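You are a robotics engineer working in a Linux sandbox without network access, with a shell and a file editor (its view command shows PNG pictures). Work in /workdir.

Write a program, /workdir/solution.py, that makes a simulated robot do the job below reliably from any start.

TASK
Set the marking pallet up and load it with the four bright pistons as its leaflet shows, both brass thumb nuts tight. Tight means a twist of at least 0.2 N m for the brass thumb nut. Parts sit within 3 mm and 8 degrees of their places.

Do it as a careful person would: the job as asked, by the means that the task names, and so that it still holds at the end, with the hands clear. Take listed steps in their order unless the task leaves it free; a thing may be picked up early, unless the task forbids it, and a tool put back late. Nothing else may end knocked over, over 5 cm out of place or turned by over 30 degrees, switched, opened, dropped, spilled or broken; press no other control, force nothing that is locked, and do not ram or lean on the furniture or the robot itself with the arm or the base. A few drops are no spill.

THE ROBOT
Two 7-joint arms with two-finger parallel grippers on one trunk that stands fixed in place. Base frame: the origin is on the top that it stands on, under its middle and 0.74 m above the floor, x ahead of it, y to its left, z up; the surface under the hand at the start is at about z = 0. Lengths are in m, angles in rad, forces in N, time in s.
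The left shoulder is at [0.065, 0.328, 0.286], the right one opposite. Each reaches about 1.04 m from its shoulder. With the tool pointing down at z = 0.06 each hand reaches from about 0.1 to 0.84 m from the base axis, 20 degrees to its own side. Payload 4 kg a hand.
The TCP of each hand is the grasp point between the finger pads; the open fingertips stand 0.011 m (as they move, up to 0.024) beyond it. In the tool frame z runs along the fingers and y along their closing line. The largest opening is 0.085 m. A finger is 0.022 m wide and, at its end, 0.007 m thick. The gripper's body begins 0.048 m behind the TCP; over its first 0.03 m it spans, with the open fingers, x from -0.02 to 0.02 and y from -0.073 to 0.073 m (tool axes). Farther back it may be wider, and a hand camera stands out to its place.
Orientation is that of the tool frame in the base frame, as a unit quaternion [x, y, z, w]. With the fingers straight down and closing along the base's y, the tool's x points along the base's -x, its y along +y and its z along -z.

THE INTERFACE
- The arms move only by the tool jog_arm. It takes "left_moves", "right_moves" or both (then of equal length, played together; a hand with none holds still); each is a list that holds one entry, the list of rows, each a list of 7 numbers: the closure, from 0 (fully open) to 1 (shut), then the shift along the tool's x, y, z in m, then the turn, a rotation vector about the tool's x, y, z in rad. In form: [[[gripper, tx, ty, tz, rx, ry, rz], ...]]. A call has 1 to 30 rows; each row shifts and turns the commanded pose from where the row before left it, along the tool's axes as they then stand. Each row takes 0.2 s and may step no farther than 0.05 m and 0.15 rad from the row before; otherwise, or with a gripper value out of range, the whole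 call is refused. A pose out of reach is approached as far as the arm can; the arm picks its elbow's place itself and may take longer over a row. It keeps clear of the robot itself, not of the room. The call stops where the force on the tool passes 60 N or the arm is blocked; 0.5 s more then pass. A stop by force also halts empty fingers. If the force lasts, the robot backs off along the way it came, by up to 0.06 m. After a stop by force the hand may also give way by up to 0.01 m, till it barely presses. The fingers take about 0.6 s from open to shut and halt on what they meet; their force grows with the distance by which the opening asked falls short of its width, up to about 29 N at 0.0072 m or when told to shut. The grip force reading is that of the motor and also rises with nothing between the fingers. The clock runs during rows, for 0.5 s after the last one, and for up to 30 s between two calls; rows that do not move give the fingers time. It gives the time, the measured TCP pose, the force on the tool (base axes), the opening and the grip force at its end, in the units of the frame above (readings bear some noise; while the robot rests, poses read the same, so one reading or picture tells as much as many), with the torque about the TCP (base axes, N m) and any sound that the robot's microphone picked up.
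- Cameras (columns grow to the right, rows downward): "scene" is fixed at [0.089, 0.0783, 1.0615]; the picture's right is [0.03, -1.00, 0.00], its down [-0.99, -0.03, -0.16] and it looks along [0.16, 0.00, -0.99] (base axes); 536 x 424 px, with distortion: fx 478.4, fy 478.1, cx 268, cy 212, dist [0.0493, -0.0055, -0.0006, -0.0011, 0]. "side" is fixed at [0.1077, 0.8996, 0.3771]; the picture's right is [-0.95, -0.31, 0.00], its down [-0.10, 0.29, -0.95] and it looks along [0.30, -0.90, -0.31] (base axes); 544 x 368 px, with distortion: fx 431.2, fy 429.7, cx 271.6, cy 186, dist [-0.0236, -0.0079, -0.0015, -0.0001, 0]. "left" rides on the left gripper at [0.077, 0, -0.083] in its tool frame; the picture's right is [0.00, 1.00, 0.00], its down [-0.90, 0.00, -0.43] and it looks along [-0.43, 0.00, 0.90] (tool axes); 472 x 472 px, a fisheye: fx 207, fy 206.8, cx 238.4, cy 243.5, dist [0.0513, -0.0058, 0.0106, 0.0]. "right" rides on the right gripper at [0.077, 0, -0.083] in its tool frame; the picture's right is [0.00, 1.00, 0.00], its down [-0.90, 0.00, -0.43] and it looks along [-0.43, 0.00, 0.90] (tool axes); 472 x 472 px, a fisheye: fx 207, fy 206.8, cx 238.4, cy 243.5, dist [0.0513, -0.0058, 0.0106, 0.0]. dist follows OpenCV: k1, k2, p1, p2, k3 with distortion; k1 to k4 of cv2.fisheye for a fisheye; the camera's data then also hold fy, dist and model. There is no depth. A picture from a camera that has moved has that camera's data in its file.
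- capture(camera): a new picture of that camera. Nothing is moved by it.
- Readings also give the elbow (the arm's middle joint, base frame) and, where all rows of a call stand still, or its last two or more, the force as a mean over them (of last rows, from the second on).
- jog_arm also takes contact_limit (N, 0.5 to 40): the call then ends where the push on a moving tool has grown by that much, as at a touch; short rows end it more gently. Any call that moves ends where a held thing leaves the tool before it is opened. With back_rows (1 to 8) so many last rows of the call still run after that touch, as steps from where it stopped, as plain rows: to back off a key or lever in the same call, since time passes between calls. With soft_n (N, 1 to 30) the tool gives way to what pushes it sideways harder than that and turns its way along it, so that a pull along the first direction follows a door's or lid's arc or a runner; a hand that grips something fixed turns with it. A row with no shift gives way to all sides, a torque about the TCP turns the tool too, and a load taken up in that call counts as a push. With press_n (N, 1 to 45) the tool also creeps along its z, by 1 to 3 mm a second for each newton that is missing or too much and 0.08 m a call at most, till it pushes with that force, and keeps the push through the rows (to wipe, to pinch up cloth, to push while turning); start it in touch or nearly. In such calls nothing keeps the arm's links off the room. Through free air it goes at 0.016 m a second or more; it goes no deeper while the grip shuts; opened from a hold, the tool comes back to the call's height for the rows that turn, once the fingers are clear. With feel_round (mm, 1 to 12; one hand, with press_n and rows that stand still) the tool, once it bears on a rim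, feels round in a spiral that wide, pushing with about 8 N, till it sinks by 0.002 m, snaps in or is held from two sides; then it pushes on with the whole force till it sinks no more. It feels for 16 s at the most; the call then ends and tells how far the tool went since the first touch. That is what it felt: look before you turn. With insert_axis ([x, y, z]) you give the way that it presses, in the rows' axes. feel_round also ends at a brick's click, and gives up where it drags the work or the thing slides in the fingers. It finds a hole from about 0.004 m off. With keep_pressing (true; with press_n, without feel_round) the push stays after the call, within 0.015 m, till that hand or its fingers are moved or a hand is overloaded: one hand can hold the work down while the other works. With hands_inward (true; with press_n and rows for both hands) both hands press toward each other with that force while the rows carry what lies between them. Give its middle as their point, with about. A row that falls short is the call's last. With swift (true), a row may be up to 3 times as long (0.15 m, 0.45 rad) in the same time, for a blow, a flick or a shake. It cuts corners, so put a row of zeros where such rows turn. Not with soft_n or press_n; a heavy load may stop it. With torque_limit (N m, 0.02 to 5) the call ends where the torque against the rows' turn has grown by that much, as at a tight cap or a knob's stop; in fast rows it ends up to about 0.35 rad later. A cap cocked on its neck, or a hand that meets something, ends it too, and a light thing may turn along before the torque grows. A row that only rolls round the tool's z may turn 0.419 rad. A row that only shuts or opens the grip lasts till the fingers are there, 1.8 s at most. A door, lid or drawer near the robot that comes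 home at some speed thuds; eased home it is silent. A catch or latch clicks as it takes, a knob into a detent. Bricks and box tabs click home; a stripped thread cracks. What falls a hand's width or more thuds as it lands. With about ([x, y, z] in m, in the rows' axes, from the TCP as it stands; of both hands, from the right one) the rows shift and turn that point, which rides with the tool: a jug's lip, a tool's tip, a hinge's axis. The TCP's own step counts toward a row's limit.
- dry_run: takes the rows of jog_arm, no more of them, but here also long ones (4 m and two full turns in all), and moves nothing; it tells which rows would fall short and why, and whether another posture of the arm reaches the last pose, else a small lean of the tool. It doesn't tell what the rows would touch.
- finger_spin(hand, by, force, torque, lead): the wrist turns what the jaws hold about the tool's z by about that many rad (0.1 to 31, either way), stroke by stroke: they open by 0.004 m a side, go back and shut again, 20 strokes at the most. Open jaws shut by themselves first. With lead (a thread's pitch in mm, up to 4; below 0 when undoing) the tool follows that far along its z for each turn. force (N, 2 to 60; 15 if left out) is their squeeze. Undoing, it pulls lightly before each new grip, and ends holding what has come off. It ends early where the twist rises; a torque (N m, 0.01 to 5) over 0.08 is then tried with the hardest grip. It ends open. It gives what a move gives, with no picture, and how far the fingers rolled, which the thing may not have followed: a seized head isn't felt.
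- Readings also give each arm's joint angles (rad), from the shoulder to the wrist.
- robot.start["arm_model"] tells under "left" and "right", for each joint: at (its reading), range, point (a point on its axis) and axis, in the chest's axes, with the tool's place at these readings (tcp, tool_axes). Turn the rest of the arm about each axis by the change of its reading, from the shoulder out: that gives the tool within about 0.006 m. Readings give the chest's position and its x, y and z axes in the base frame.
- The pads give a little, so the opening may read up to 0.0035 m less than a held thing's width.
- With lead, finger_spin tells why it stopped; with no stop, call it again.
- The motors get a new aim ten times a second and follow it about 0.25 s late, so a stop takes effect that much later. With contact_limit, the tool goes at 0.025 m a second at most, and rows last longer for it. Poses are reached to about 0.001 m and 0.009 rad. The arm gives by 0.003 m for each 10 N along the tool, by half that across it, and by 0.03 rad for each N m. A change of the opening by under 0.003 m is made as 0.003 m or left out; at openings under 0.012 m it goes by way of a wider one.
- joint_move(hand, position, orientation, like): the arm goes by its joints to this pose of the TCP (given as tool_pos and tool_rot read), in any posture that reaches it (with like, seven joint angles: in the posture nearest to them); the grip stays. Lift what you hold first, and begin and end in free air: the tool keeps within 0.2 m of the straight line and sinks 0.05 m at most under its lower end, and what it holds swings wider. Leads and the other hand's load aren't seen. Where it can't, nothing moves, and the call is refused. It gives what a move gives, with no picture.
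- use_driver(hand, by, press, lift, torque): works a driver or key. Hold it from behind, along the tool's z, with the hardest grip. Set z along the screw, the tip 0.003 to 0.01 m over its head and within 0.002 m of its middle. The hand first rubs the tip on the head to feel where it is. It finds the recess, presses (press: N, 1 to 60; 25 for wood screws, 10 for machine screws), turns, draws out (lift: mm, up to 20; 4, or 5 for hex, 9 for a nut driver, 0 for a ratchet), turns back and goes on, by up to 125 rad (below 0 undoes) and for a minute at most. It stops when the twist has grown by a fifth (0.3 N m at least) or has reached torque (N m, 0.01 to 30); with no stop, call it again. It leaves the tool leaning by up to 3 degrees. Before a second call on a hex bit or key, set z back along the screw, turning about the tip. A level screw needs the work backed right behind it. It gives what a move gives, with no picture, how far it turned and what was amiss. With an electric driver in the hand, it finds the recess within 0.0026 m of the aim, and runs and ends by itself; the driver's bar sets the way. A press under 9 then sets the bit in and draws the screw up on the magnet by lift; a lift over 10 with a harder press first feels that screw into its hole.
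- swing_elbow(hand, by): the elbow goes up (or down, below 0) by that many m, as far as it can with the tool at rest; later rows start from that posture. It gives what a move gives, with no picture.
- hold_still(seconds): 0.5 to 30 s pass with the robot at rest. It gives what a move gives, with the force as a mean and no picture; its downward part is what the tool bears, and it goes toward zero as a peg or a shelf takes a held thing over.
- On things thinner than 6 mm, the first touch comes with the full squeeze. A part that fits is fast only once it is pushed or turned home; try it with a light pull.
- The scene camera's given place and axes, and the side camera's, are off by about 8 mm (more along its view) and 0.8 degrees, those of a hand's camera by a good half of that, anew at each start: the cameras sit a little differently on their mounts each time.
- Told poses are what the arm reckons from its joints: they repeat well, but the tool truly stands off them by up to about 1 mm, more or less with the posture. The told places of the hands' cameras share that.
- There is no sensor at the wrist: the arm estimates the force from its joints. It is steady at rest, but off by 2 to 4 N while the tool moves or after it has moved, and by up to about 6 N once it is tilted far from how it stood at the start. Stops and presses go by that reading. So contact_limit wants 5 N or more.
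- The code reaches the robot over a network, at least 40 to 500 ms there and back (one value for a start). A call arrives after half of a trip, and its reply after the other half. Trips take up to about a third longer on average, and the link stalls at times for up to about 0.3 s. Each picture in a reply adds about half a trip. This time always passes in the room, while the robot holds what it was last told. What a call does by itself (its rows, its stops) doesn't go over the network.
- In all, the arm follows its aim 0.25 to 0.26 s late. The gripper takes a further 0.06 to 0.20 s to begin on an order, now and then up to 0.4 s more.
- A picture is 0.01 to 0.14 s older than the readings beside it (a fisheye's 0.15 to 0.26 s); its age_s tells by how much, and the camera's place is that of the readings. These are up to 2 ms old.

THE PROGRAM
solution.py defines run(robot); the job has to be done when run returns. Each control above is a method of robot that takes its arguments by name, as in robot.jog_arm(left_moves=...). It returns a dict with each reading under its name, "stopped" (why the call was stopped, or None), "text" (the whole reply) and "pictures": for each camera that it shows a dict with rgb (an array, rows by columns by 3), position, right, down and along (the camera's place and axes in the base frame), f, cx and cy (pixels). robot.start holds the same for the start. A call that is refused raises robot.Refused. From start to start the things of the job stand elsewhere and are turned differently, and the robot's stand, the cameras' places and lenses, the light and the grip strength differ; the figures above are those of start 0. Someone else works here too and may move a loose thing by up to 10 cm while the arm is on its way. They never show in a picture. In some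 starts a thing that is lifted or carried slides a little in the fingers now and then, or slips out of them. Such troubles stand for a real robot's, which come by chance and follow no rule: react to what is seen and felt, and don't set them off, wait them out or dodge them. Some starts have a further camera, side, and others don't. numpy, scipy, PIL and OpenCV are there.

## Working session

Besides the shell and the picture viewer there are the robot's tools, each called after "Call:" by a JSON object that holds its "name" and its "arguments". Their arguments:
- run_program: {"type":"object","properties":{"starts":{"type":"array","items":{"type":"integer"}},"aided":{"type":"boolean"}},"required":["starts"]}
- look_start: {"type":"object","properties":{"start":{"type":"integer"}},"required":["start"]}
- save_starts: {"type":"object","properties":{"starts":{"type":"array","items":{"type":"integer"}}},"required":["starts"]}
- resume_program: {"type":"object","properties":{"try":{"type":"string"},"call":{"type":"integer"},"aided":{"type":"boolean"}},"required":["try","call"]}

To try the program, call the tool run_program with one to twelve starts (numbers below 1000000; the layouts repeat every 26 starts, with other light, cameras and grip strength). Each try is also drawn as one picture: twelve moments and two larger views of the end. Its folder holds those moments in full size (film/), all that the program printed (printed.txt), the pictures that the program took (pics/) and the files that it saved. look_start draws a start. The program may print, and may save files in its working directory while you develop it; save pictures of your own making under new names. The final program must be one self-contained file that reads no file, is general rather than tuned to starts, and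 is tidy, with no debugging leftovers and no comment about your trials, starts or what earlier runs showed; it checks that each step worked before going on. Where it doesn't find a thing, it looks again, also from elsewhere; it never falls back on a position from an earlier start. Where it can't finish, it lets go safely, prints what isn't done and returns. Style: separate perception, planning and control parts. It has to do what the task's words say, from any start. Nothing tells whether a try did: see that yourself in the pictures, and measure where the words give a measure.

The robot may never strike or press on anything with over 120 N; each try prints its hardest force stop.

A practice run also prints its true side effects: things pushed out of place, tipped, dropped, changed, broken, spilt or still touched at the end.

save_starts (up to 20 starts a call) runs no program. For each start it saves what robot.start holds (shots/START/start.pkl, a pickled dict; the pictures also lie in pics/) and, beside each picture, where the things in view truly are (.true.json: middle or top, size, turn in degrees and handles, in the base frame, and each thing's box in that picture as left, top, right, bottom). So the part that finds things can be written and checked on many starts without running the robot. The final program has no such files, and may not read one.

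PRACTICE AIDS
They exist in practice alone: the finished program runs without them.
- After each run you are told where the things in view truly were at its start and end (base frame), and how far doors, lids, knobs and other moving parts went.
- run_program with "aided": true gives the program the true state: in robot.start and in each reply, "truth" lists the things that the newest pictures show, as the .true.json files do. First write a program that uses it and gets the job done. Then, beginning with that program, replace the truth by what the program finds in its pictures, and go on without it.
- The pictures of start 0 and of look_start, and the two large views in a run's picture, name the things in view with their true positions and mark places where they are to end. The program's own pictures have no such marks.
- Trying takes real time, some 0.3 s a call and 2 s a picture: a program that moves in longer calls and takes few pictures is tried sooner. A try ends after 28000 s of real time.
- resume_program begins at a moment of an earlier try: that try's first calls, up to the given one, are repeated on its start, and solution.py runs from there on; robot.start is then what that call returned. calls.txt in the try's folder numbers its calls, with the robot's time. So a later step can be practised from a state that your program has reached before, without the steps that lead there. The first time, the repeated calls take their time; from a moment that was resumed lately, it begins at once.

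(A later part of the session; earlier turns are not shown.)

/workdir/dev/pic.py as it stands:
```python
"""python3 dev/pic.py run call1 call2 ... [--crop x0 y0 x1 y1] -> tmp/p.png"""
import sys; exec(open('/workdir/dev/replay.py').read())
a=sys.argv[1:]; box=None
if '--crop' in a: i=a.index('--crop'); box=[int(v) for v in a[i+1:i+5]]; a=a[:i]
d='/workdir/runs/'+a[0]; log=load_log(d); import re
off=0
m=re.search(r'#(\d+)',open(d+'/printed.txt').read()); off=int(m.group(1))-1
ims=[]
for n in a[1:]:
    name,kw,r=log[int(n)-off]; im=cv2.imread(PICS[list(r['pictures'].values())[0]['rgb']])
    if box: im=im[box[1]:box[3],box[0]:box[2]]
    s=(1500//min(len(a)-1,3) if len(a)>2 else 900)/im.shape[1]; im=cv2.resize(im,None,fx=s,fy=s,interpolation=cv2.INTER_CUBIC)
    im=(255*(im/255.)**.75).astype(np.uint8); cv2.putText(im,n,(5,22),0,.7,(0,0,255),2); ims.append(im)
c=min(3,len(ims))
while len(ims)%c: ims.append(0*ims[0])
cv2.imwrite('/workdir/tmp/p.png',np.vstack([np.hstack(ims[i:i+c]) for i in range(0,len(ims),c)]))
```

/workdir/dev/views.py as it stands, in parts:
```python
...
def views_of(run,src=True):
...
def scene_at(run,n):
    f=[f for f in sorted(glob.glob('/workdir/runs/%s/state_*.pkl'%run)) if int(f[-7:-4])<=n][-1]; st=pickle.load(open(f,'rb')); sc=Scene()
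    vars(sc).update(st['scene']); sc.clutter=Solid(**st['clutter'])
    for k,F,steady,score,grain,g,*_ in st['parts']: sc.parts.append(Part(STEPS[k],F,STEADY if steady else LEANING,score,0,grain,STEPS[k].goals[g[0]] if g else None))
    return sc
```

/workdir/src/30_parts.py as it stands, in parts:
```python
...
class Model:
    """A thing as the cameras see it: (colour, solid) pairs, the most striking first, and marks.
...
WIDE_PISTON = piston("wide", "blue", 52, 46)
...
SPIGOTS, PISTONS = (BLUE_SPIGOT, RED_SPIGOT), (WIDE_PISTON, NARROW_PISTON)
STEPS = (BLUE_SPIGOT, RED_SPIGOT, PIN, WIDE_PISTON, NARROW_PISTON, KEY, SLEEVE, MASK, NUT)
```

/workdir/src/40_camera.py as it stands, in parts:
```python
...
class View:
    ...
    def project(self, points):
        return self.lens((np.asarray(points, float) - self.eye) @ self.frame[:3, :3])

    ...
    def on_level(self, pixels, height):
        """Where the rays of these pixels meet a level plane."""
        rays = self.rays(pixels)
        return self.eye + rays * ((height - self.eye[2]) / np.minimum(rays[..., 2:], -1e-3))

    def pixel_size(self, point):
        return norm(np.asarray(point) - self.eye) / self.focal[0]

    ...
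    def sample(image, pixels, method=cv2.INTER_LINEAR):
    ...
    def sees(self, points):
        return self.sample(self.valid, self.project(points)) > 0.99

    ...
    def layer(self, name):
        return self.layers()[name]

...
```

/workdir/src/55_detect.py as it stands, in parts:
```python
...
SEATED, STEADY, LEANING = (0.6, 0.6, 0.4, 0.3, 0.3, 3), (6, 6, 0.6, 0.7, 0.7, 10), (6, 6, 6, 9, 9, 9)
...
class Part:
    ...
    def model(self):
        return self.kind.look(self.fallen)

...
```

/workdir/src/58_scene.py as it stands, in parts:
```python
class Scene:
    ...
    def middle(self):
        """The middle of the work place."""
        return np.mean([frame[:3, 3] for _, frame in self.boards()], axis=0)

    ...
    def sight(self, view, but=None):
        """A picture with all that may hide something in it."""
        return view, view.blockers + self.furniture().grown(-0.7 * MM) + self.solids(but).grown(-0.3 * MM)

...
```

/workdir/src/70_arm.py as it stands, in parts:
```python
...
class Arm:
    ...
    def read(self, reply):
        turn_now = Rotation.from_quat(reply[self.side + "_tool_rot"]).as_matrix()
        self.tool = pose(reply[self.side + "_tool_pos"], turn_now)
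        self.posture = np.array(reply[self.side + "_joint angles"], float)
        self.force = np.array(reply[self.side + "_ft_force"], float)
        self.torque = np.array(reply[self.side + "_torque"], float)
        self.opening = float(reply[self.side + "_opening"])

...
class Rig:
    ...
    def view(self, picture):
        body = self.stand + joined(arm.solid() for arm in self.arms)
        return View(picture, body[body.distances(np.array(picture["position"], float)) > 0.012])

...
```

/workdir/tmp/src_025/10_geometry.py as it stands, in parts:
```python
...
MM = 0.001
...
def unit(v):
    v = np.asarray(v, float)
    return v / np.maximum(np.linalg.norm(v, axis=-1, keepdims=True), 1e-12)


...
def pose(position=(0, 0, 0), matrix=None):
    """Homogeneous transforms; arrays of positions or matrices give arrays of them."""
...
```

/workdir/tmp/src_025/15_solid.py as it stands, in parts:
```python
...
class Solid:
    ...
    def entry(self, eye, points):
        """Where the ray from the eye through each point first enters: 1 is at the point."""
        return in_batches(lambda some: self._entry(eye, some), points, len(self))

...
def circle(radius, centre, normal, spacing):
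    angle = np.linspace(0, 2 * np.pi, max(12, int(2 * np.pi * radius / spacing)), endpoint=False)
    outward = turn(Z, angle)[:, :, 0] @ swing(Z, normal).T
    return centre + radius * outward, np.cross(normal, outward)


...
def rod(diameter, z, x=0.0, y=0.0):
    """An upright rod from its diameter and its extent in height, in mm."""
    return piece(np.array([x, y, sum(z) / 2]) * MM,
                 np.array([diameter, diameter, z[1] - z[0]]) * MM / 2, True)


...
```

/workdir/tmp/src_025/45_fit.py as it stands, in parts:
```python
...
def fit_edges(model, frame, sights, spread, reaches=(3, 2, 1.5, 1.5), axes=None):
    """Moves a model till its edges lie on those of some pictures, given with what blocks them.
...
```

View /workdir/tmp/p.png

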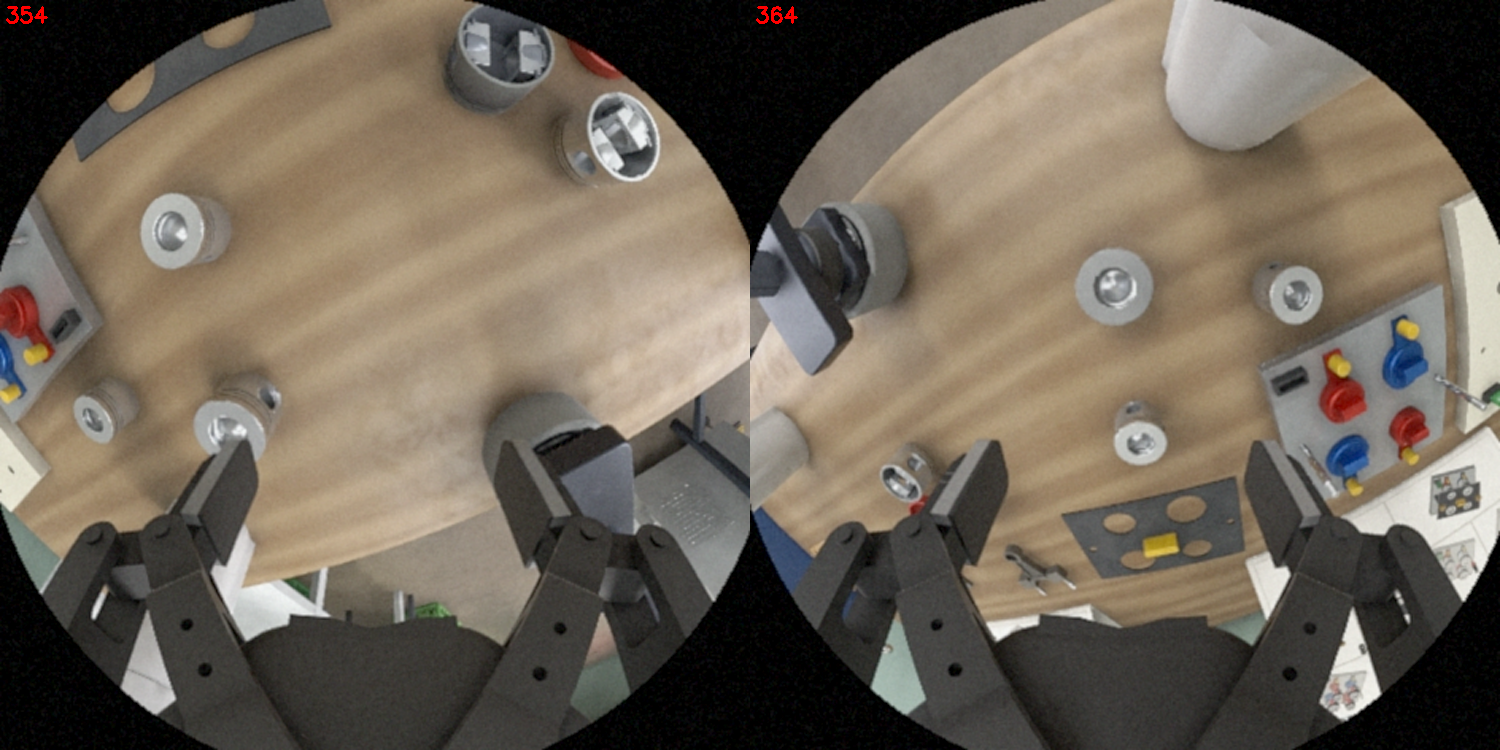

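```bash
cd /workdir && cat src/55_detect.py && sed -n 1,138p src/40_camera.py
```

```text
# ======================================================================================
# Perception: the loose parts
# ======================================================================================

SEATED, STEADY, LEANING = (0.6, 0.6, 0.4, 0.3, 0.3, 3), (6, 6, 0.6, 0.7, 0.7, 10), (6, 6, 6, 9, 9, 9)
DOUBTFUL, LIKELY, FAIR, SURE, CERTAIN = 0.35, 0.5, 0.56, 0.65, 0.8
STAMP, SLACK, FALLEN = 30, 7, 0.7


@dataclass(eq=False)
class Part:
    """A part as last seen.

    since is the first picture that can show it lying like this, grain the size of a pixel on it,
    edges how many of them were in sight, and bore how plainly a piston's pin bore was seen.
    """

    kind: Kind
    frame: np.ndarray
    spread: tuple
    score: float = 0.0
    since: int = 0
    grain: float = 1.0
    goal: np.ndarray = None
    edges: float = 0.0
    bore: float = 0.0

    @property
    def model(self):
        return self.kind.look(self.fallen)

    @property
    def middle(self):
        return apply(self.frame, self.model.middle)

    @property
    def fallen(self):
        return tilt_of(self.frame) > FALLEN

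    @property
    def trusted(self):
        """A fallen part has so many ways to match that it counts only when seen from near."""
        return (self.goal is not None or self.score > SURE and self.grain < 1.2 * MM
                or self.score > CERTAIN and not self.fallen)

    @property
    def solid(self):
        return self.kind.model.solid.moved(self.frame)


def resting_turns(kind, tilts):
    """The ways in which a kind can lie at the given tilts, as far as its outline tells them apart."""
    yaws = np.radians(np.arange(0, 360, 15))
    rolls = [0.0] if kind.is_round else np.radians(np.arange(0, 360 / kind.symmetry, 45))
    turns = []
    for tilt in tilts:
        if tilt % 180:
            turns += [turn(Z, yaws) @ turn(X, math.radians(tilt)) @ turn(Z, roll) for roll in rolls]
        else:
            own = yaws[:1] if kind.is_round else yaws[:len(yaws) // kind.symmetry]
            turns.append(turn(Z, own) @ turn(X, math.radians(tilt)))
    return np.concatenate(turns)


def resting_poses(model, turns, view, ray, level):
    """Poses in which a model, turned in the given ways, rests on a level with its coloured middle on a ray."""
    heights = level - (turns[:, 2] @ model.hull.T).min(axis=1)
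    in_hole = (turns[:, 2, 2] > 0.999) & (heights > level + MM) & (level > 0)
    turns = np.concatenate([turns, turns[in_hole]])
    heights = np.concatenate([heights, np.full(in_hole.sum(), level)])
    middles = turns @ model.middle
    points = view.eye + ray * ((heights + middles[:, 2] - view.eye[2]) / ray[2])[:, None]
    return pose(points - middles, turns)


def match_outlines(view, model, frames, blockers, lookalikes):
    """Slides the outline of each pose over the model's colour; gives scores and shifted poses."""
    middles = apply(frames, [model.middle])[:, 0]
    along, reach = unit(middles[0] - view.eye), np.median(norm(middles - view.eye))
    across = swing(-Z, along)[:, :2].T
    cell = model.blob_radius / (STAMP / 2 - 3.5)
    steps = (np.arange(STAMP + 2 * SLACK) - (STAMP - 1) / 2 - SLACK) * cell
    cells = view.eye + reach * along + steps[:, None, None] * across[1] + steps[:, None] * across[0]
    known = view.sees(cells) & (blockers.entry(view.eye, cells) > 1)
    known &= np.isinf(lookalikes.entry(view.eye, cells))
    member = view.sample(view.layer(model.colour), view.project(cells)) * known
    rays = apply(frames, model.blob.hull().reshape(-1, 3)) - view.eye
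    corners = (rays @ across.T) * (reach / cell / (rays @ along))[..., None] + (STAMP - 1) / 2
    stamps = np.zeros((len(frames), 2, STAMP, STAMP), np.uint8)
    for (inside, band), pieces in zip(stamps, np.round(corners * 16).astype(np.int32).reshape(len(frames), -1, 32, 2)):
        for points in pieces:
            middle = points.mean(axis=0)
            points = points - 7 * unit(points - middle)
            cv2.fillConvexPoly(inside, cv2.convexHull(points.astype(np.int32)), 1, cv2.LINE_8, 4)
        band[:] = cv2.dilate(inside, np.ones((5, 5), np.uint8)) - inside
    stamps = stamps.reshape(-1, STAMP * STAMP).astype(np.float32)
    windows = np.lib.stride_tricks.sliding_window_view(np.float32([member, known]), (STAMP, STAMP), (1, 2))
    coloured, seen = np.moveaxis((stamps @ windows.reshape(-1, STAMP * STAMP).T).reshape(len(stamps), 2, -1), 1, 0)
    share = coloured / np.maximum(seen, 0.75 * stamps.sum(axis=1)[:, None] + 1)
    scores = share[0::2] - share[1::2]
    rows, columns = np.divmod(scores.argmax(axis=1), 2 * SLACK + 1)
    rays = along * reach + cell * np.stack([columns - SLACK, rows - SLACK], axis=-1) @ across
    found = view.eye + rays * ((middles[:, 2] - view.eye[2]) / rays[:, 2])[:, None]
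    return scores.max(axis=1), shifted(frames, found - middles)


def best_outlines(kind, scores, frames, count):
    """The best matching poses that differ from each other."""
    chosen = []
    for i in np.argsort(-scores)[:60]:
        if len(chosen) == count or scores[i] < max(0.35, scores.max() - 0.2):
            break
        turns = [kind.mismatch(frames[i], other, kind.is_round)[1] for _, other in chosen]
        heights = [abs(frames[i, 2, 3] - other[2, 3]) for _, other in chosen]
        if all(angle > 0.35 or height > 8 * MM for angle, height in zip(turns, heights)):
            chosen.append((scores[i], frames[i]))
    return chosen


def crown_share(kind, frame, view, blockers):
    """How much of a piston's crown, round its bowl, is evenly light."""
    points = apply(frame, circle(0.38 * kind.width, kind.model.middle, Z, 4 * MM)[0])
    clear = view.sees(points) & (blockers.entry(view.eye, points) > 1)
    return (view.sample(view.layer("grey"), view.project(points[clear])).sum() + 1) / (clear.sum() + 1)


def groove_depth(kind, frame, view, blockers):
    """How much darker than their neighbourhood a lying piston's ring grooves are; that tells its ends apart."""
    height = kind.model.middle[2]
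    ring = circle(kind.width / 2, 0 * Z, Z, 2 * MM)[0]
    ring = ring[unit(view.eye - apply(frame, ring)) @ frame[:3, :3] * unit(ring) @ np.ones(3) > 0.4]
    heights = np.linspace(-1.5, 1.5, 7)[:, None, None] * MM + (GROOVES[:, None] + [-0.052, 0, 0.052]) * height
    points = apply(frame, ring + heights[..., None, None] * Z)
    clear = (view.sees(points) & (blockers.entry(view.eye, points) > 1)).all(axis=2)
    below, on, above = np.moveaxis(view.sample(view.layer("shade"), view.project(points)), 2, 0)
    depth = np.clip(on - np.maximum(below, above), -0.2, 0.2)
    return np.max(np.sum(depth * clear, axis=(1, 2)) / (np.sum(clear, axis=(1, 2)) + 5))


def bore_angle(kind, frame, sights):
    """The turn about a piston's axis that lays its pin bore on the darkest spot of its side."""
    mark = kind.model.marks[-1]
    centre = mark.points.mean(axis=0)
    rim = (mark.points - centre)[np.abs(mark.points - centre)[:, 2] < 4 * MM]
    inside, beside = centre + np.vstack([0.6 * rim, 0.25 * rim]), centre + rim * [1.45, 1, 1]
    angles = np.radians(np.arange(0, 360, 2.0))
    turned_frames = frame @ pose(matrix=turn(Z, angles))
    evidence = np.zeros(len(angles))
    for view, blockers in sights:
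        points = [apply(turned_frames, p) for p in (inside, beside)]
        dark, light = (view.sample(view.layer("shade"), view.project(p)).mean(axis=1) for p in points)
        middles = points[0].mean(axis=1)
        facing = np.sum(unit(view.eye - middles) * turned_frames[:, :3, 1], axis=1)
        clear = (view.sees(points[1]) & (blockers.entry(view.eye, points[1]) > 1)).all(axis=1)
        size = np.clip(facing * 5 * MM / view.pixel_size(middles) - 0.5, 0, 3)
        evidence += clear * size * (np.minimum(dark - light, 1.2) - 0.25)
    evidence = ndimage.gaussian_filter1d(evidence.reshape(2, -1).sum(axis=0), 1.5, mode="wrap")
    return wrap(angles[np.argmax(evidence)], np.pi), evidence.max()


def label_contrast(frame, view):
    """How much lighter the key's visible face is at its top, where the lettering is, than at its foot."""
    side = math.copysign(3, (view.eye - frame[:3, 3]) @ frame[:3, 1])
    halves = [np.stack(np.meshgrid(np.arange(-8, 9), side, np.arange(low, low + 13)), axis=-1) for low in (4, 23)]
    foot, top = (view.sample(view.layer("shade"), view.project(apply(frame, h * MM))).mean() for h in halves)
    return foot - top
# ======================================================================================
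# Perception: cameras and colours
# ======================================================================================


BRIGHT = ("red", "blue", "yellow", "green")
LAYERS = BRIGHT + ("grey", "silver", "shade", "slate", "dark", "wood", "paper")
EDGE_NOISE, KEPT = 0.5, 10


def ramp(value, low, high):
    return np.clip((value - low) / (high - low), 0, 1)


@functools.lru_cache(maxsize=None)
def image_circle(shape, centre):
    rows, columns = np.indices(shape)
    return (np.hypot(columns - centre[0], rows - centre[1]) <= min(shape) / 2 + 3).astype(np.float32)


class View:
    """One picture with its camera's place and lens; what is worked out from it is kept only for a while."""

    def __init__(self, picture, blockers):
        self.blockers, self.trust = blockers, 0.2
        self.bytes = np.array(picture["rgb"], np.uint8)
        left, _, right = np.linalg.svd(
            np.array([picture["right"], picture["down"], picture["along"]], float).T)
        self.told = pose(picture["position"], left @ right)
        self.frame = self.told
        self.focal = np.array([picture["f"], picture.get("fy", picture["f"])], float)
        self.centre = np.array([picture["cx"], picture["cy"]], float)
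        self.dist = np.zeros(5)
        self.dist[:len(picture.get("dist", []))] = picture.get("dist", [])
        self.fisheye = picture.get("model") == "fisheye"
        shape = self.bytes.shape[:2]
        self.valid = image_circle(shape, tuple(self.centre)) if self.fisheye else np.ones(shape, np.float32)

    @property
    def eye(self):
        return self.frame[:3, 3]

    def lens(self, local):
        """Pixels of points that are given in the camera's axes."""
        x, y, z = np.moveaxis(local, -1, 0)
        k = self.dist
        if self.fisheye:
            radius = np.hypot(x, y) + 1e-12
            angle = np.arctan2(radius, z)
            t = angle * angle
            scale = angle * (1 + t * (k[0] + t * (k[1] + t * (k[2] + t * k[3])))) / radius
            a, b = x * scale, y * scale
        else:
            z = np.maximum(z, 1e-3)
            x, y = np.clip(x / z, -1.5, 1.5), np.clip(y / z, -1.5, 1.5)
            t = x * x + y * y
            scale = 1 + t * (k[0] + t * (k[1] + t * k[4]))
            a = x * scale + 2 * k[2] * x * y + k[3] * (t + 2 * x * x)
            b = y * scale + k[2] * (t + 2 * y * y) + 2 * k[3] * x * y
        return np.stack([a, b], axis=-1) * self.focal + self.centre

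    def project(self, points):
        return self.lens((np.asarray(points, float) - self.eye) @ self.frame[:3, :3])

    def rays(self, pixels):
        seen = (np.asarray(pixels, float) - self.centre) / self.focal
        guess = seen.copy()
        for _ in range(12):
            if self.fisheye:
                angle = norm(guess)[..., None]
                local = np.concatenate([unit(guess) * np.sin(angle), np.cos(angle)], axis=-1)
            else:
                local = unit(np.concatenate([guess, np.ones_like(guess[..., :1])], axis=-1))
            guess = guess + 0.7 * (seen - (self.lens(local) - self.centre) / self.focal)
        return local @ self.frame[:3, :3].T

    def on_level(self, pixels, height):
        """Where the rays of these pixels meet a level plane."""
        rays = self.rays(pixels)
        return self.eye + rays * ((height - self.eye[2]) / np.minimum(rays[..., 2:], -1e-3))

    def pixel_size(self, point):
        return norm(np.asarray(point) - self.eye) / self.focal[0]

    @staticmethod
    def sample(image, pixels, method=cv2.INTER_LINEAR):
        pixels = np.asarray(pixels, np.float32)
        flat = pixels.reshape(-1, 2)
        width = min(len(flat), 4096)
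        if not width:
            return np.zeros(pixels.shape[:-1] + image.shape[2:], image.dtype)
        padded = np.resize(flat, (-(-len(flat) // width), width, 2))
        values = cv2.remap(image, padded, None, method, borderMode=cv2.BORDER_CONSTANT)
        values = values.reshape((-1,) + image.shape[2:])[:len(flat)]
        return values.reshape(pixels.shape[:-1] + image.shape[2:])

    def sees(self, points):
        return self.sample(self.valid, self.project(points)) > 0.99

    def covered_by(self, solid):
        """Which pixels show a solid, with a small rim."""
        rows, columns = np.mgrid[1.5:self.valid.shape[0]:4, 1.5:self.valid.shape[1]:4]
        hit = solid.entry(self.eye, self.eye + self.rays(np.stack([columns, rows], axis=-1))) < 2
        hit = cv2.resize(hit.astype(np.float32), self.valid.shape[::-1])
        return (cv2.dilate(hit, np.ones((5, 5))) > 0.1).astype(np.float32)

    @functools.lru_cache(maxsize=KEPT)
    def unblocked(self):
        """Which pixels show the room and not the robot."""
        return self.valid * (1 - self.covered_by(self.blockers.grown(3 * MM)))

    def layer(self, name):
        return self.layers()[name]

    @functools.lru_cache(maxsize=KEPT)
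    def layers(self):
        """How much each pixel looks like each colour; shade and slate only count as differences."""
        rgb = self.bytes.astype(np.float32)
        red, green, blue = np.moveaxis(np.log(cv2.GaussianBlur(rgb, (0, 0), 0.6) + 4), -1, 0)
        warm, gold, light = red - green, green - blue, np.maximum(np.maximum(red, green), blue)
        grey = ramp(np.abs(warm + gold), 0.34, 0.16) * ramp(np.abs(warm), 0.22, 0.1)
        wood = ramp(warm, 0.06, 0.11) * ramp(warm, 0.4, 0.3) * ramp(gold, 0.08, 0.14) * ramp(gold, 0.5, 0.4)
        lit = (wood > 0.9) & (self.valid > 0)
        light -= np.percentile(light[lit], 75) if lit.any() else light.mean()
        return {
            "rgb": rgb,
            "red": ramp(warm, 0.35, 0.75) * ramp(gold - warm, 0.1, -0.1),
            "blue": ramp(-warm - gold, 0.3, 0.7) * ramp(gold, -0.05, -0.2),
            "yellow": ramp(gold, 0.45, 0.85) * ramp(gold - warm, 0.1, 0.3) * ramp(warm, -0.2, -0.05),
            "green": ramp(np.minimum(-warm, gold), 0.12, 0.32),
            "grey": grey * ramp(light, -0.75, -0.45),
            "silver": grey * ramp(light, -0.52, -0.28),
            "shade": -1.2 * light,
            "slate": 0.6 * grey - light,
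            "dark": grey * ramp(light, -0.2, -0.5),
            "wood": wood * ramp(light, -0.75, -0.5),
            "paper": ramp(warm, 0.13, 0.08) * ramp(np.abs(gold), 0.3, 0.22) * ramp(light, -0.1, 0.15),
        }
```

```bash
cd /workdir && python3 dev/pic.py 028_start36 370 394 397 400 957 960 --crop 70 20 410 360
```

```text
(no output)
```

View /workdir/tmp/p.png

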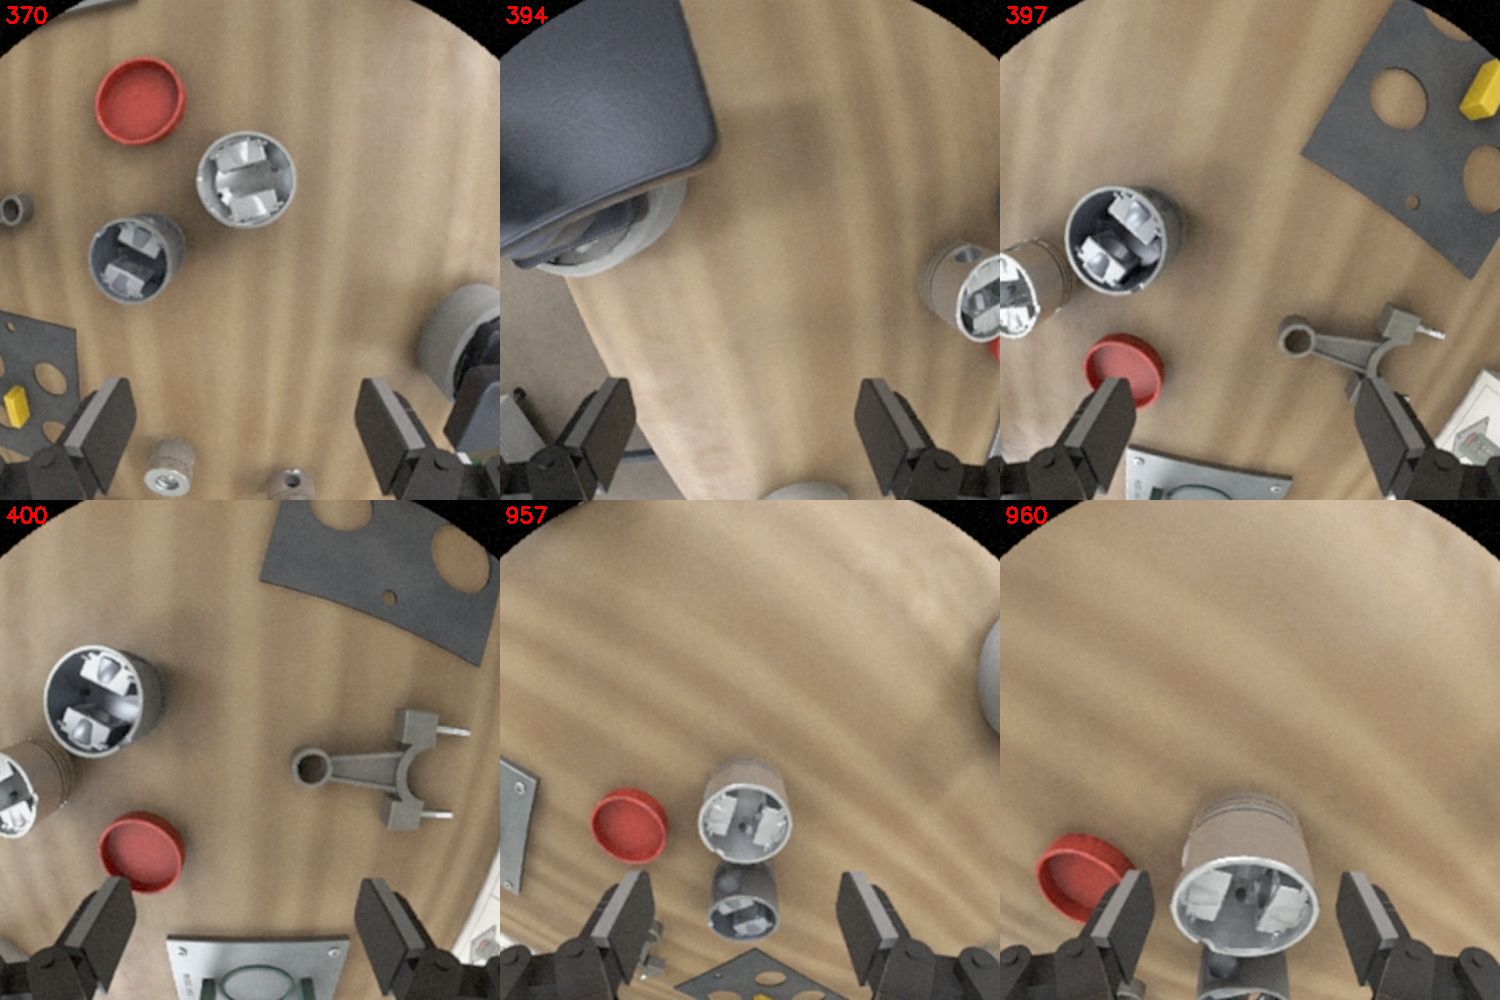

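```bash
cd /workdir && grep -n "focus key\|+ key" runs/028_start38/printed.txt | cut -c1-120 | sed -n 3,9p; grep -B1 "focus key" runs/028_start38/printed.txt | grep capture | sed -n 3,7p | tr -d '\n'; python3 dev/pic.py 028_start37 180 --crop 90 30 390 330; cp tmp/p.png tmp/p1.png;  grep -n -B3 -A3 "the narrow piston slipped" runs/028_start38/printed.txt | cut -c1-170 | tail -18
```

```text
1814:     focus key (411.0 493.0 20.0) yaw 89.4 tilt 0.0 sc 0.86 gr 0.66 S d [ 0.4 -0.9  0. ] r [-0.  -0.   1.7]
1833:     + key (406.1 428.5 12.0) yaw -14.0 tilt 88.3 sc 0.86 gr 1.61 L
1838:     focus key (441.8 411.9 13.0) yaw -23.1 tilt 91.3 sc 1.03 gr 0.93 L d [-0.2 -0.2 39.5] r [ -1.1 179.6   1. ]
1853:     focus key (441.9 412.1 12.7) yaw -21.5 tilt 91.0 sc 1.09 gr 0.84 L d [-0.2  0.3  0. ] r [0.8 0.3 0.8]
1868:     focus key (442.0 412.3 12.6) yaw -21.4 tilt 91.0 sc 1.10 gr 0.84 L d [-0.2  0.3 -0.1] r [ 0.2  0.  -0.1]
1883:     focus key (441.9 412.2 12.7) yaw -21.7 tilt 91.1 sc 1.10 gr 0.84 L d [ 0.2 -0.2  0.1] r [-0.3 -0.1  0. ]
1898:     focus key (441.9 412.2 12.8) yaw -21.7 tilt 91.1 sc 1.09 gr 0.84 L d [ 0.1 -0.   0. ] r [ 0.1 -0.  -0.1]
  #1371 capture  #1380 capture  #1389 capture  #1398 capture  #1407 capture714-  #455 l joint  [225.7  47.7 136.7] e F[ 2.5 -1.4 -1.4] op 0.0 t 1193 
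715-  #456 l jog_a  [225.7  47.7 136.5] e[-0.6 -0.1 -0.5] F[ 2.5 -1.4 -1.4] op 85.1 t 1194 
--
762-     focus narrow piston (161.8 90.1 0.0) yaw -8.6 tilt 0.0 sc 1.03 gr 0.59 S bore 3.2 d [0.1 0.  0. ] r [ 0.   0.  -0.2]
763-  #488 l jog_a  [161.8  86.6  43.1] e[ 0.5  0.1 -0.5] F[1.4 0.3 0. ] op 44.0 t 1264 
764-  #489 l jog_a  [161.4  87.1 123.7] e[  0.1   0.6 -39.9] F[ 1.6 -1.3  0.5] op 0.0 t 1266 stopped in row 7: the held thing left the tool; the commanded pose is now the
765:the narrow piston slipped out of the fingers
766-== STATE 489 narrow piston
767-  #490 l joint  [228.3  48.3 136.8] e F[ 1.6  0.1 -1.2] op 0.0 t 1273 
768-  #491 l jog_a  [228.2  48.3 136.7] e[ 0.1 -0.3 -0.3] F[ 1.5  0.1 -1.2] op 85.1 t 1275 
--
787-     focus narrow piston (185.2 78.1 0.0) yaw -14.0 tilt 0.0 sc 1.02 gr 0.59 S bore 4.3 d [ 0.1 -0.   0. ] r [ 0.   0.  -1.8]
788-  #505 l jog_a  [184.3  74.3  43.5] e[-0.  -0.2 -0.1] F[ 3.8 -1.4  0.9] op 44.0 t 1316 
789-  #506 l jog_a  [184.1  74.7 164.4] e[-0.2  0.2  0.8] F[ 1.8 -1.1  0.3] op 28.3 t 1318 heard: thud | stopped in row 9: the held thing left the tool; the commanded pos
790:the narrow piston slipped out of the fingers
791-== STATE 506 narrow piston
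792-  #507 l joint  [250.5  35.7 136.7] e F[3.1 0.  0.1] op 0.0 t 1325 
793-  #508 l jog_a  [250.5  35.7 136.7] e[-0.3 -0.5 -0.3] F[3.2 0.  0.2] op 85.1 t 1327 
```

```bash
cd /workdir && python3 dev/pic.py 028_start38 1380 509 512; python3 - <<'EOF'
import cv2,numpy as np
a=cv2.imread('/workdir/tmp/p.png'); b=cv2.resize(cv2.imread('/workdir/tmp/p1.png'),(500,500))
cv2.imwrite('/workdir/tmp/p.png',np.vstack([np.hstack([b,a[:,:500]]),a[:,500:]]))
EOF
grep -n -A200 "== STATE 506" runs/028_start38/printed.txt | grep -v " joint \| jog_a  \|pallet sup\|update" | cut -c1-140 | sed 's/  #\([0-9]*\) capture/c\1/' | tr '\n' ' ' | sed 's/[0-9]*- *//g' | cut -c1-2500
```

```text
791:== STATE 506 narrow piston c509 + narrow piston (215.8 319.9 21.7) yaw 90.7 tilt 90.0 sc 0.58 gr 2.23 S bore 0.0 c512 + narrow piston (46.9 56.9 9.7) yaw 24.2 tilt 100.2 sc 0.56 gr 1.32 L bore 0.0 c515 + narrow piston (271.7 319.5 21.7) yaw 88.0 tilt 90.0 sc 0.52 gr 2.28 S bore 0.0 c518 c521 + narrow piston (94.7 254.7 0.0) yaw 0.8 tilt 0.0 sc 0.58 gr 2.04 S bore 0.0 + narrow piston (248.1 352.0 36.3) yaw 92.3 tilt 115.3 sc 0.57 gr 1.99 L bore 0.0 + narrow piston (268.2 325.3 0.0) yaw 2.5 tilt 0.0 sc 0.60 gr 1.90 S bore 0.0 + narrow piston (316.0 365.1 21.7) yaw 93.3 tilt 90.0 sc 0.56 gr 2.19 S bore 0.0 c524 + narrow piston (68.0 703.1 21.7) yaw 179.9 tilt 90.0 sc 0.56 gr 2.06 S bore 0.0 c527 + narrow piston (114.8 344.3 21.7) yaw 179.8 tilt 90.0 sc 0.57 gr 2.17 S bore 0.0 + narrow piston (347.0 297.2 36.5) yaw 48.5 tilt 116.0 sc 0.52 gr 2.40 L bore 0.0 c530 narrow piston (94.7 254.7 0.0) yaw 0.8 tilt 0.0 sc 0.58 gr 2.04 S bore 0.0 c533 c536 c539 narrow piston (114.8 344.3 21.7) yaw 179.8 tilt 90.0 sc 0.57 gr 2.17 S bore 0.0 c542 c546 + narrow piston (115.7 355.9 21.7) yaw 179.9 tilt 90.0 sc 0.53 gr 2.02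 S bore 0.0 c550 narrow piston (68.0 703.1 21.7) yaw 179.9 tilt 90.0 sc 0.56 gr 2.06 S bore 0.0 c553 c556 c562 + narrow piston (352.5 308.3 21.7) yaw 1.6 tilt 90.0 sc 0.55 gr 2.08 S bore 0.0 c565 narrow piston (271.7 319.5 21.7) yaw 88.0 tilt 90.0 sc 0.52 gr 2.28 S bore 0.0 narrow piston (268.2 325.3 0.0) yaw 2.5 tilt 0.0 sc 0.60 gr 1.90 S bore 0.0 narrow piston (316.0 365.1 21.7) yaw 93.3 tilt 90.0 sc 0.56 gr 2.19 S bore 0.0 == STATE 565 narrow piston c568 c571 c575 c579 + narrow piston (207.0 717.3 21.7) yaw 90.2 tilt 90.0 sc 0.56 gr 1.89 S bore 0.0 c582 c585 c589 narrow piston (115.7 355.9 21.7) yaw 179.9 tilt 90.0 sc 0.53 gr 2.02 S bore 0.0 c592 c595 + narrow piston (115.2 425.5 21.7) yaw 179.5 tilt 90.0 sc 0.58 gr 1.84 S bore 0.0 c599 narrow piston (207.0 717.3 21.7) yaw 90.2 tilt 90.0 sc 0.56 gr 1.89 S bore 0.0 c602 c606 c611 + narrow piston (276.2 320.6 0.0) yaw 2.8 tilt 0.0 sc 0.70 gr 1.96 S bore 0.0 + narrow piston (309.9 361.9 21.6) yaw 103.1 tilt 80.3 sc 0.50 gr 2.24 L bore 0.0 c614 + narrow piston (351.5 388.4 42.0) yaw 101.1 tilt 131.1 sc 0.58 gr 2.15 L bore 0.0 c617 + narrow piston (95.4 355.8 0.0) yaw 3.9 tilt 0.0 sc 0.50 gr 1.85 S bore 0.0 c620 c623 c626 + narrow piston (102.1 237.2 0.0) yaw 1.5 tilt 0.0 sc 0.58 gr 1.97 S bore 0.0 c629 narrow piston (246.8 302.2 0.0) yaw 0.0 tilt 0.0 sc 0.52 gr 1.40 S bore 0.0 narrow piston (248.1 352.0 
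```

View /workdir/tmp/p.png

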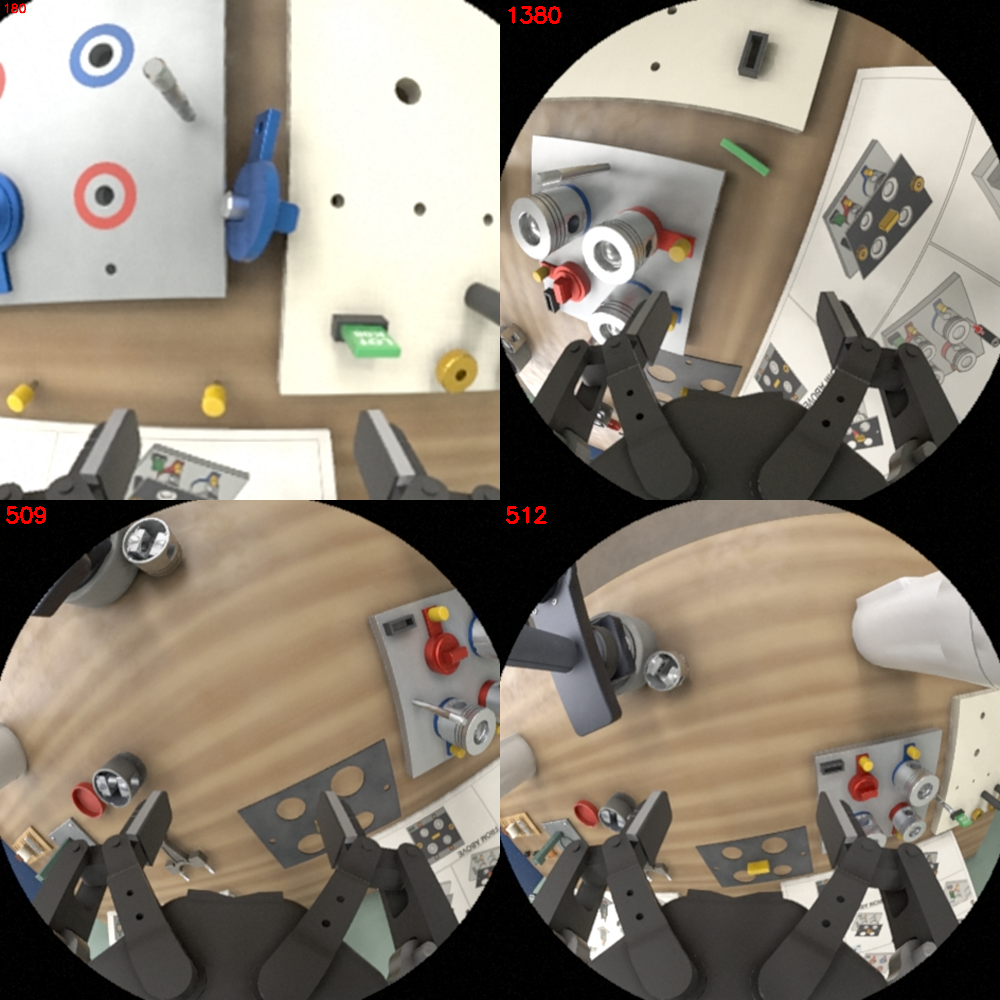

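```bash
cd /workdir && cat src/45_fit.py | sed -n 1,136p | grep -n "def \|\"\"\"" ; cat > tmp/t.py <<'EOF'
exec(open('/workdir/dev/views.py').read())
np.set_printoptions(precision=2,suppress=True,linewidth=200)
def feats(kind,top,view,sc):
    d=kind.width; H=kind.model.middle[2]; bl=view.blockers
    out=[]
    for r in (0.38,):
        P=circle(r*d,top,Z,3*MM)[0]; ok=view.sees(P)&(bl.entry(view.eye,P)>1)
        if ok.mean()<.7: return None
        s=view.sample(view.layer('shade'),view.project(P[ok])); out+=[view.sample(view.layer('grey'),view.project(P[ok])).mean(),np.percentile(s,90)-np.percentile(s,10),np.median(s)]
    ring=circle(d/2,0*Z,Z,3*MM)[0]; facing=np.sum(unit(view.eye-(top+ring))*unit(ring),axis=1); ring=ring[facing>.25]
    P=(top+ring-np.array([.2,.35,.5,.65])[:,None,None]*H*Z).reshape(-1,3); ok=view.sees(P)&(bl.entry(view.eye,P)>1); px=view.project(P[ok])
    out+=[ok.sum()]+[view.sample(view.layer(l),px).mean() if ok.sum() else np.nan for l in('dark','wood','grey','shade')]
    return np.array(out+[view.pixel_size(top)*1e3])
import collections
R=collections.defaultdict(list)
for name,ups,n0,n1 in (('028_start36',(3,196.6,-112.4),354,960),('028_start38',(4,44.5,58),509,1300),('028_start34',None,0,0),('028_start37',None,0,0),('023_start2',None,0,0),('023_start18',None,0,0),('022_start4',None,0,0),('022_start6',None,0,0),('025_start3',None,0,0),('025_start0',None,0,0)):
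    V=views_of(name); sc=scene_at(name,60)
    for n,v in V.items():
        if n<110:
            for p in sc.parts:
                if p.kind in PISTONS and p.trusted and v.pixel_size(p.middle)<1.7e-3 and sc.sight(v,p)[1].entry(v.eye,p.middle+.002*Z)>1:
                    f=feats(p.kind,p.middle,v,sc)
                    if f is not None: R['up '+name].append(f)
        if ups and n0<=n<=n1:
            k=STEPS[ups[0]]; top=np.array([ups[1]*MM,ups[2]*MM,k.model.middle[2]])
            if v.pixel_size(top)<1.7e-3:
                f=feats(k,top,v,sc)
                if f is not None: R['OVER '+name].append(f)
    if name=='028_start36':
        v=V[370]; F=fit_edges(Model([('silver',rod(51.4,(45.9,46))),(None,rod(51.4,(0,45.9)))]),pose(v.on_level(np.array([70+130/1.47,20+265/1.47]),.046)*[1,1,0]),[(v,v.blockers)],STEADY,(9,6,4,3,2)); print('dark',F.frame[:3,3],F.support); dark=F.frame[:3,3]+.046*Z
    if name in('028_start36','028_start38','025_start3','025_start0','028_start34'):
        if name!='028_start36':
            best=[]
            for n,v in V.items():
                if v.pixel_size(np.array([.25,-.12,.04]))<1.2e-3:
                    for dx in np.arange(-.08,.081,.02):
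                        for dy in np.arange(-.1,.101,.02):
                            F=fit_edges(Model([('silver',rod(51.4,(45.9,46))),(None,rod(51.4,(0,45.9)))]),pose((.24+dx,-.12+dy,0)),[(v,v.blockers)],STEADY,(9,6,4,3,2)); best.append((F.support*(F.counts[0]>100),F.frame[:3,3]))
                    break
            if not best: continue
            s,dark=max(best,key=lambda b:b[0]); print(name,'dark',dark,s); dark=dark*[1,1,0]+.046*Z
        for n,v in V.items():
            if v.pixel_size(dark)<1.7e-3:
                f=feats(WIDE_PISTON,dark,v,sc)
                if f is not None: R['DARK '+name].append(f)
print('grey spread median | n dark wood grey shade | grain')
for k in sorted(R):
    A=np.array(R[k]); print(k.ljust(17),len(A),*(np.nanpercentile(A[:,:8],q,axis=0) for q in (5,50,95)))
EOF
timeout 570 python3 tmp/t.py 2>&1 | grep -v Warn | tail -30
```

```text
6:    """Edges of a model as found in one picture."""
14:    def jacobian(self, anchor):
15:        """Pixels that each edge moves per shift along and turn about the anchor's axes."""
19:    def hits(self):
22:    def support(self):
26:def visible_edges(view, model, frame, blockers):
27:    """The model's edge points in sight, their normals, and which colour layer falls across each."""
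56:def find_edges(view, model, frame, blockers, reach):
57:    """Searches across each of the model's edges, as far as reach pixels, for the real one.
60:    """
89:def robust_step(jacobian, offsets, weights, spread, pull, scale):
90:    """The step that best explains the offsets, against a prior that pulls it back to -pull."""
99:def twist(step):
105:    """A pose found from edges; for each picture, the share that agree and how many were in sight."""
112:    def support(self):
116:def fit_edges(model, frame, sights, spread, reaches=(3, 2, 1.5, 1.5), axes=None):
117:    """Moves a model till its edges lie on those of some pictures, given with what blocks them.
121:    """
dark [ 0.266 -0.069  0.   ] 0.9351445279011771
028_start38 dark [ 0.215 -0.119  0.   ] 0.9639591078224243
028_start34 dark [ 0.266 -0.069 -0.002] 0.8341870226065365
025_start3 dark [ 0.236 -0.23   0.   ] 0.40328448385830096
025_start0 dark [ 0.149 -0.011 -0.   ] 0.9548369329056265
grey spread median | n dark wood grey shade | grain
DARK 025_start0   60 [ 0.     0.007 -0.556  0.     0.     0.312  0.     0.13 ] [ 1.     0.207 -0.002 61.     0.006  0.681  0.     0.586] [ 1.     0.582  0.237 84.     0.331  1.     0.378  0.916]
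DARK 025_start3   2 [ 0.214  0.646  0.252 76.2    0.     0.704  0.057  0.131] [ 0.242  0.825  0.286 78.     0.002  0.793  0.059  0.229] [ 0.271  1.003  0.319 79.8    0.004  0.881  0.06   0.328]
DARK 028_start34  91 [0.341 1.213 0.622 0.    0.704 0.    0.014 0.934] [ 0.44   1.456  0.91  52.     0.943  0.     0.056  1.08 ] [ 0.525  2.565  1.253 72.     0.998  0.004  0.131  1.414]
DARK 028_start36  72 [ 0.305  0.985  0.15  24.     0.82   0.     0.     1.08 ] [ 0.486  1.444  0.738 72.     0.94   0.     0.029  1.246] [ 0.628  2.532  0.997 81.8    0.986  0.024  0.112  1.408]
DARK 028_start38  62 [0.358 1.063 0.27  0.    0.727 0.    0.    1.117] [ 0.468  1.363  0.821 64.     0.871  0.     0.033  1.272] [ 0.615  2.325  1.081 80.     0.951  0.039  0.077  1.518]
OVER 028_start36  55 [ 0.576  0.834  0.028 22.4    0.031  0.44   0.024  0.361] [ 0.757  1.321  0.353 72.     0.241  0.585  0.302  0.532] [ 0.916  1.738  0.623 76.     0.332  0.706  0.495  0.703]
OVER 028_start38  40 [0.431 1.209 0.329 0.    0.009 0.285 0.012 0.6  ] [ 0.522  1.527  0.682 44.     0.126  0.523  0.045  0.73 ] [ 0.642  1.874  0.865 64.     0.2    0.825  0.121  0.892]
up 022_start4     19 [ 1.     0.003 -0.556  0.     0.023  0.503  0.003  0.536] [ 1.     0.033 -0.45  64.     0.082  0.711  0.04   0.7  ] [ 1.     0.27   0.054 72.     0.265  0.855  0.24   0.778]
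up 022_start6     21 [ 1.     0.007 -0.655 40.     0.036  0.086  0.002  0.587] [ 1.     0.035 -0.524 68.     0.117  0.525  0.043  0.806] [ 1.     0.68  -0.166 80.     0.255  0.773  0.149  0.925]
up 023_start18    36 [ 1.     0.009 -0.66  47.     0.061  0.091  0.002  0.553] [ 1.     0.093 -0.274 68.     0.133  0.392  0.102  0.797] [ 1.     0.358 -0.057 84.     0.506  0.728  0.552  0.94 ]
up 023_start2     22 [ 1.     0.006 -0.674 40.     0.049  0.115  0.002  0.524] [ 1.     0.095 -0.284 66.     0.147  0.41   0.062  0.741] [ 1.     0.344 -0.097 83.8    0.584  0.646  0.57   0.846]
up 025_start0     20 [ 1.     0.003 -0.72  41.8    0.     0.31   0.     0.505] [ 1.     0.187 -0.505 66.     0.015  0.439  0.001  0.807] [ 1.     0.429 -0.089 80.15   0.063  0.88   0.103  0.882]
up 025_start3     21 [ 1.     0.009 -0.729  0.     0.013  0.18   0.     0.627] [ 1.     0.109 -0.488 64.     0.101  0.544  0.023  0.734] [ 1.     0.524  0.092 80.     0.28   0.727  0.278  1.002]
up 028_start34    18 [ 1.     0.002 -0.54  52.     0.001  0.362  0.001  0.558] [ 1.     0.177 -0.297 68.     0.043  0.612  0.017  0.693] [ 1.     0.838  0.34  80.6    0.147  0.8    0.086  0.891]
up 028_start36    24 [ 0.499  0.009 -0.544  0.     0.007  0.     0.001  0.101] [ 1.     0.216 -0.057 64.     0.111  0.111  0.035  0.842] [ 1.     0.783  0.223 74.8    0.284  0.727  0.626  0.998]
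up 028_start37    22 [ 1.     0.002 -0.506 45.     0.06   0.468  0.     0.573] [ 1.     0.003 -0.427 64.     0.098  0.722  0.025  0.705] [ 1.     0.067 -0.303 68.     0.151  0.815  0.107  0.854]
up 028_start38    62 [ 0.328  0.058 -0.157  0.     0.     0.     0.    -0.088] [ 0.795  0.185  0.146 44.     0.057  0.     0.433  0.199] [ 0.925  0.877  0.408 72.     0.149  0.002  0.79   0.388]
```

```bash
cd /workdir && grep -n "== mount" runs/028_start38/printed.txt | cut -c1-100; cat > tmp/t.py <<'EOF'
exec(open('/workdir/dev/views.py').read())
V=views_of('028_start38'); sc=scene_at('028_start38',60)
print([ (p.kind.name,(p.middle*1e3).round(),round(p.score,2)) for p in sc.parts if p.kind in PISTONS])
ims=[]
for n in [n for n in V if n<110][::5][:8]:
    v=V[n]; a=v.bytes[...,::-1]; w=np.dstack([v.layer('grey'),v.layer('wood'),v.layer('dark')])*255
    im=np.vstack([cv2.resize(a,(230,230)),cv2.resize(w.astype(np.uint8),(230,230))]); cv2.putText(im,str(n),(2,15),0,.6,(0,0,255),2); ims.append(im)
cv2.imwrite('/workdir/tmp/p.png',np.hstack(ims))
EOF
python3 tmp/t.py
```

```text
36:== mount (6.1 2.6 -3.0) yaw 0.3 tilt 0.3 pallet (306.3 304.0 18.0) yaw -92.8 tilt 0.0
142:== mount (-2.0 5.2 -14.5) yaw 0.3 tilt 0.6 pallet (306.5 304.6 18.0) yaw -92.8 tilt 0.0
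[('wide piston', array([345., 263.,  70.]), np.float64(0.83)), ('wide piston', array([269., 345.,  70.]), np.float64(0.87)), ('narrow piston', array([350., 342.,  70.]), np.float64(0.75)), ('narrow piston', array([39., 40.,  6.]), np.float64(0.56)), ('narrow piston', array([ 317., -330.,   67.]), np.float64(0.51)), ('narrow piston', array([ 286., -365.,   22.]), np.float64(0.54)), ('narrow piston', array([ 349., -319.,   22.]), np.float64(0.57)), ('narrow piston', array([ 344., -404.,   22.]), np.float64(0.56)), ('narrow piston', array([-115.,  445.,   22.]), np.float64(0.58)), ('narrow piston', array([-96., 372.,  39.]), np.float64(0.5)), ('narrow piston', array([ 344., -342.,   39.]), np.float64(0.53))]
```

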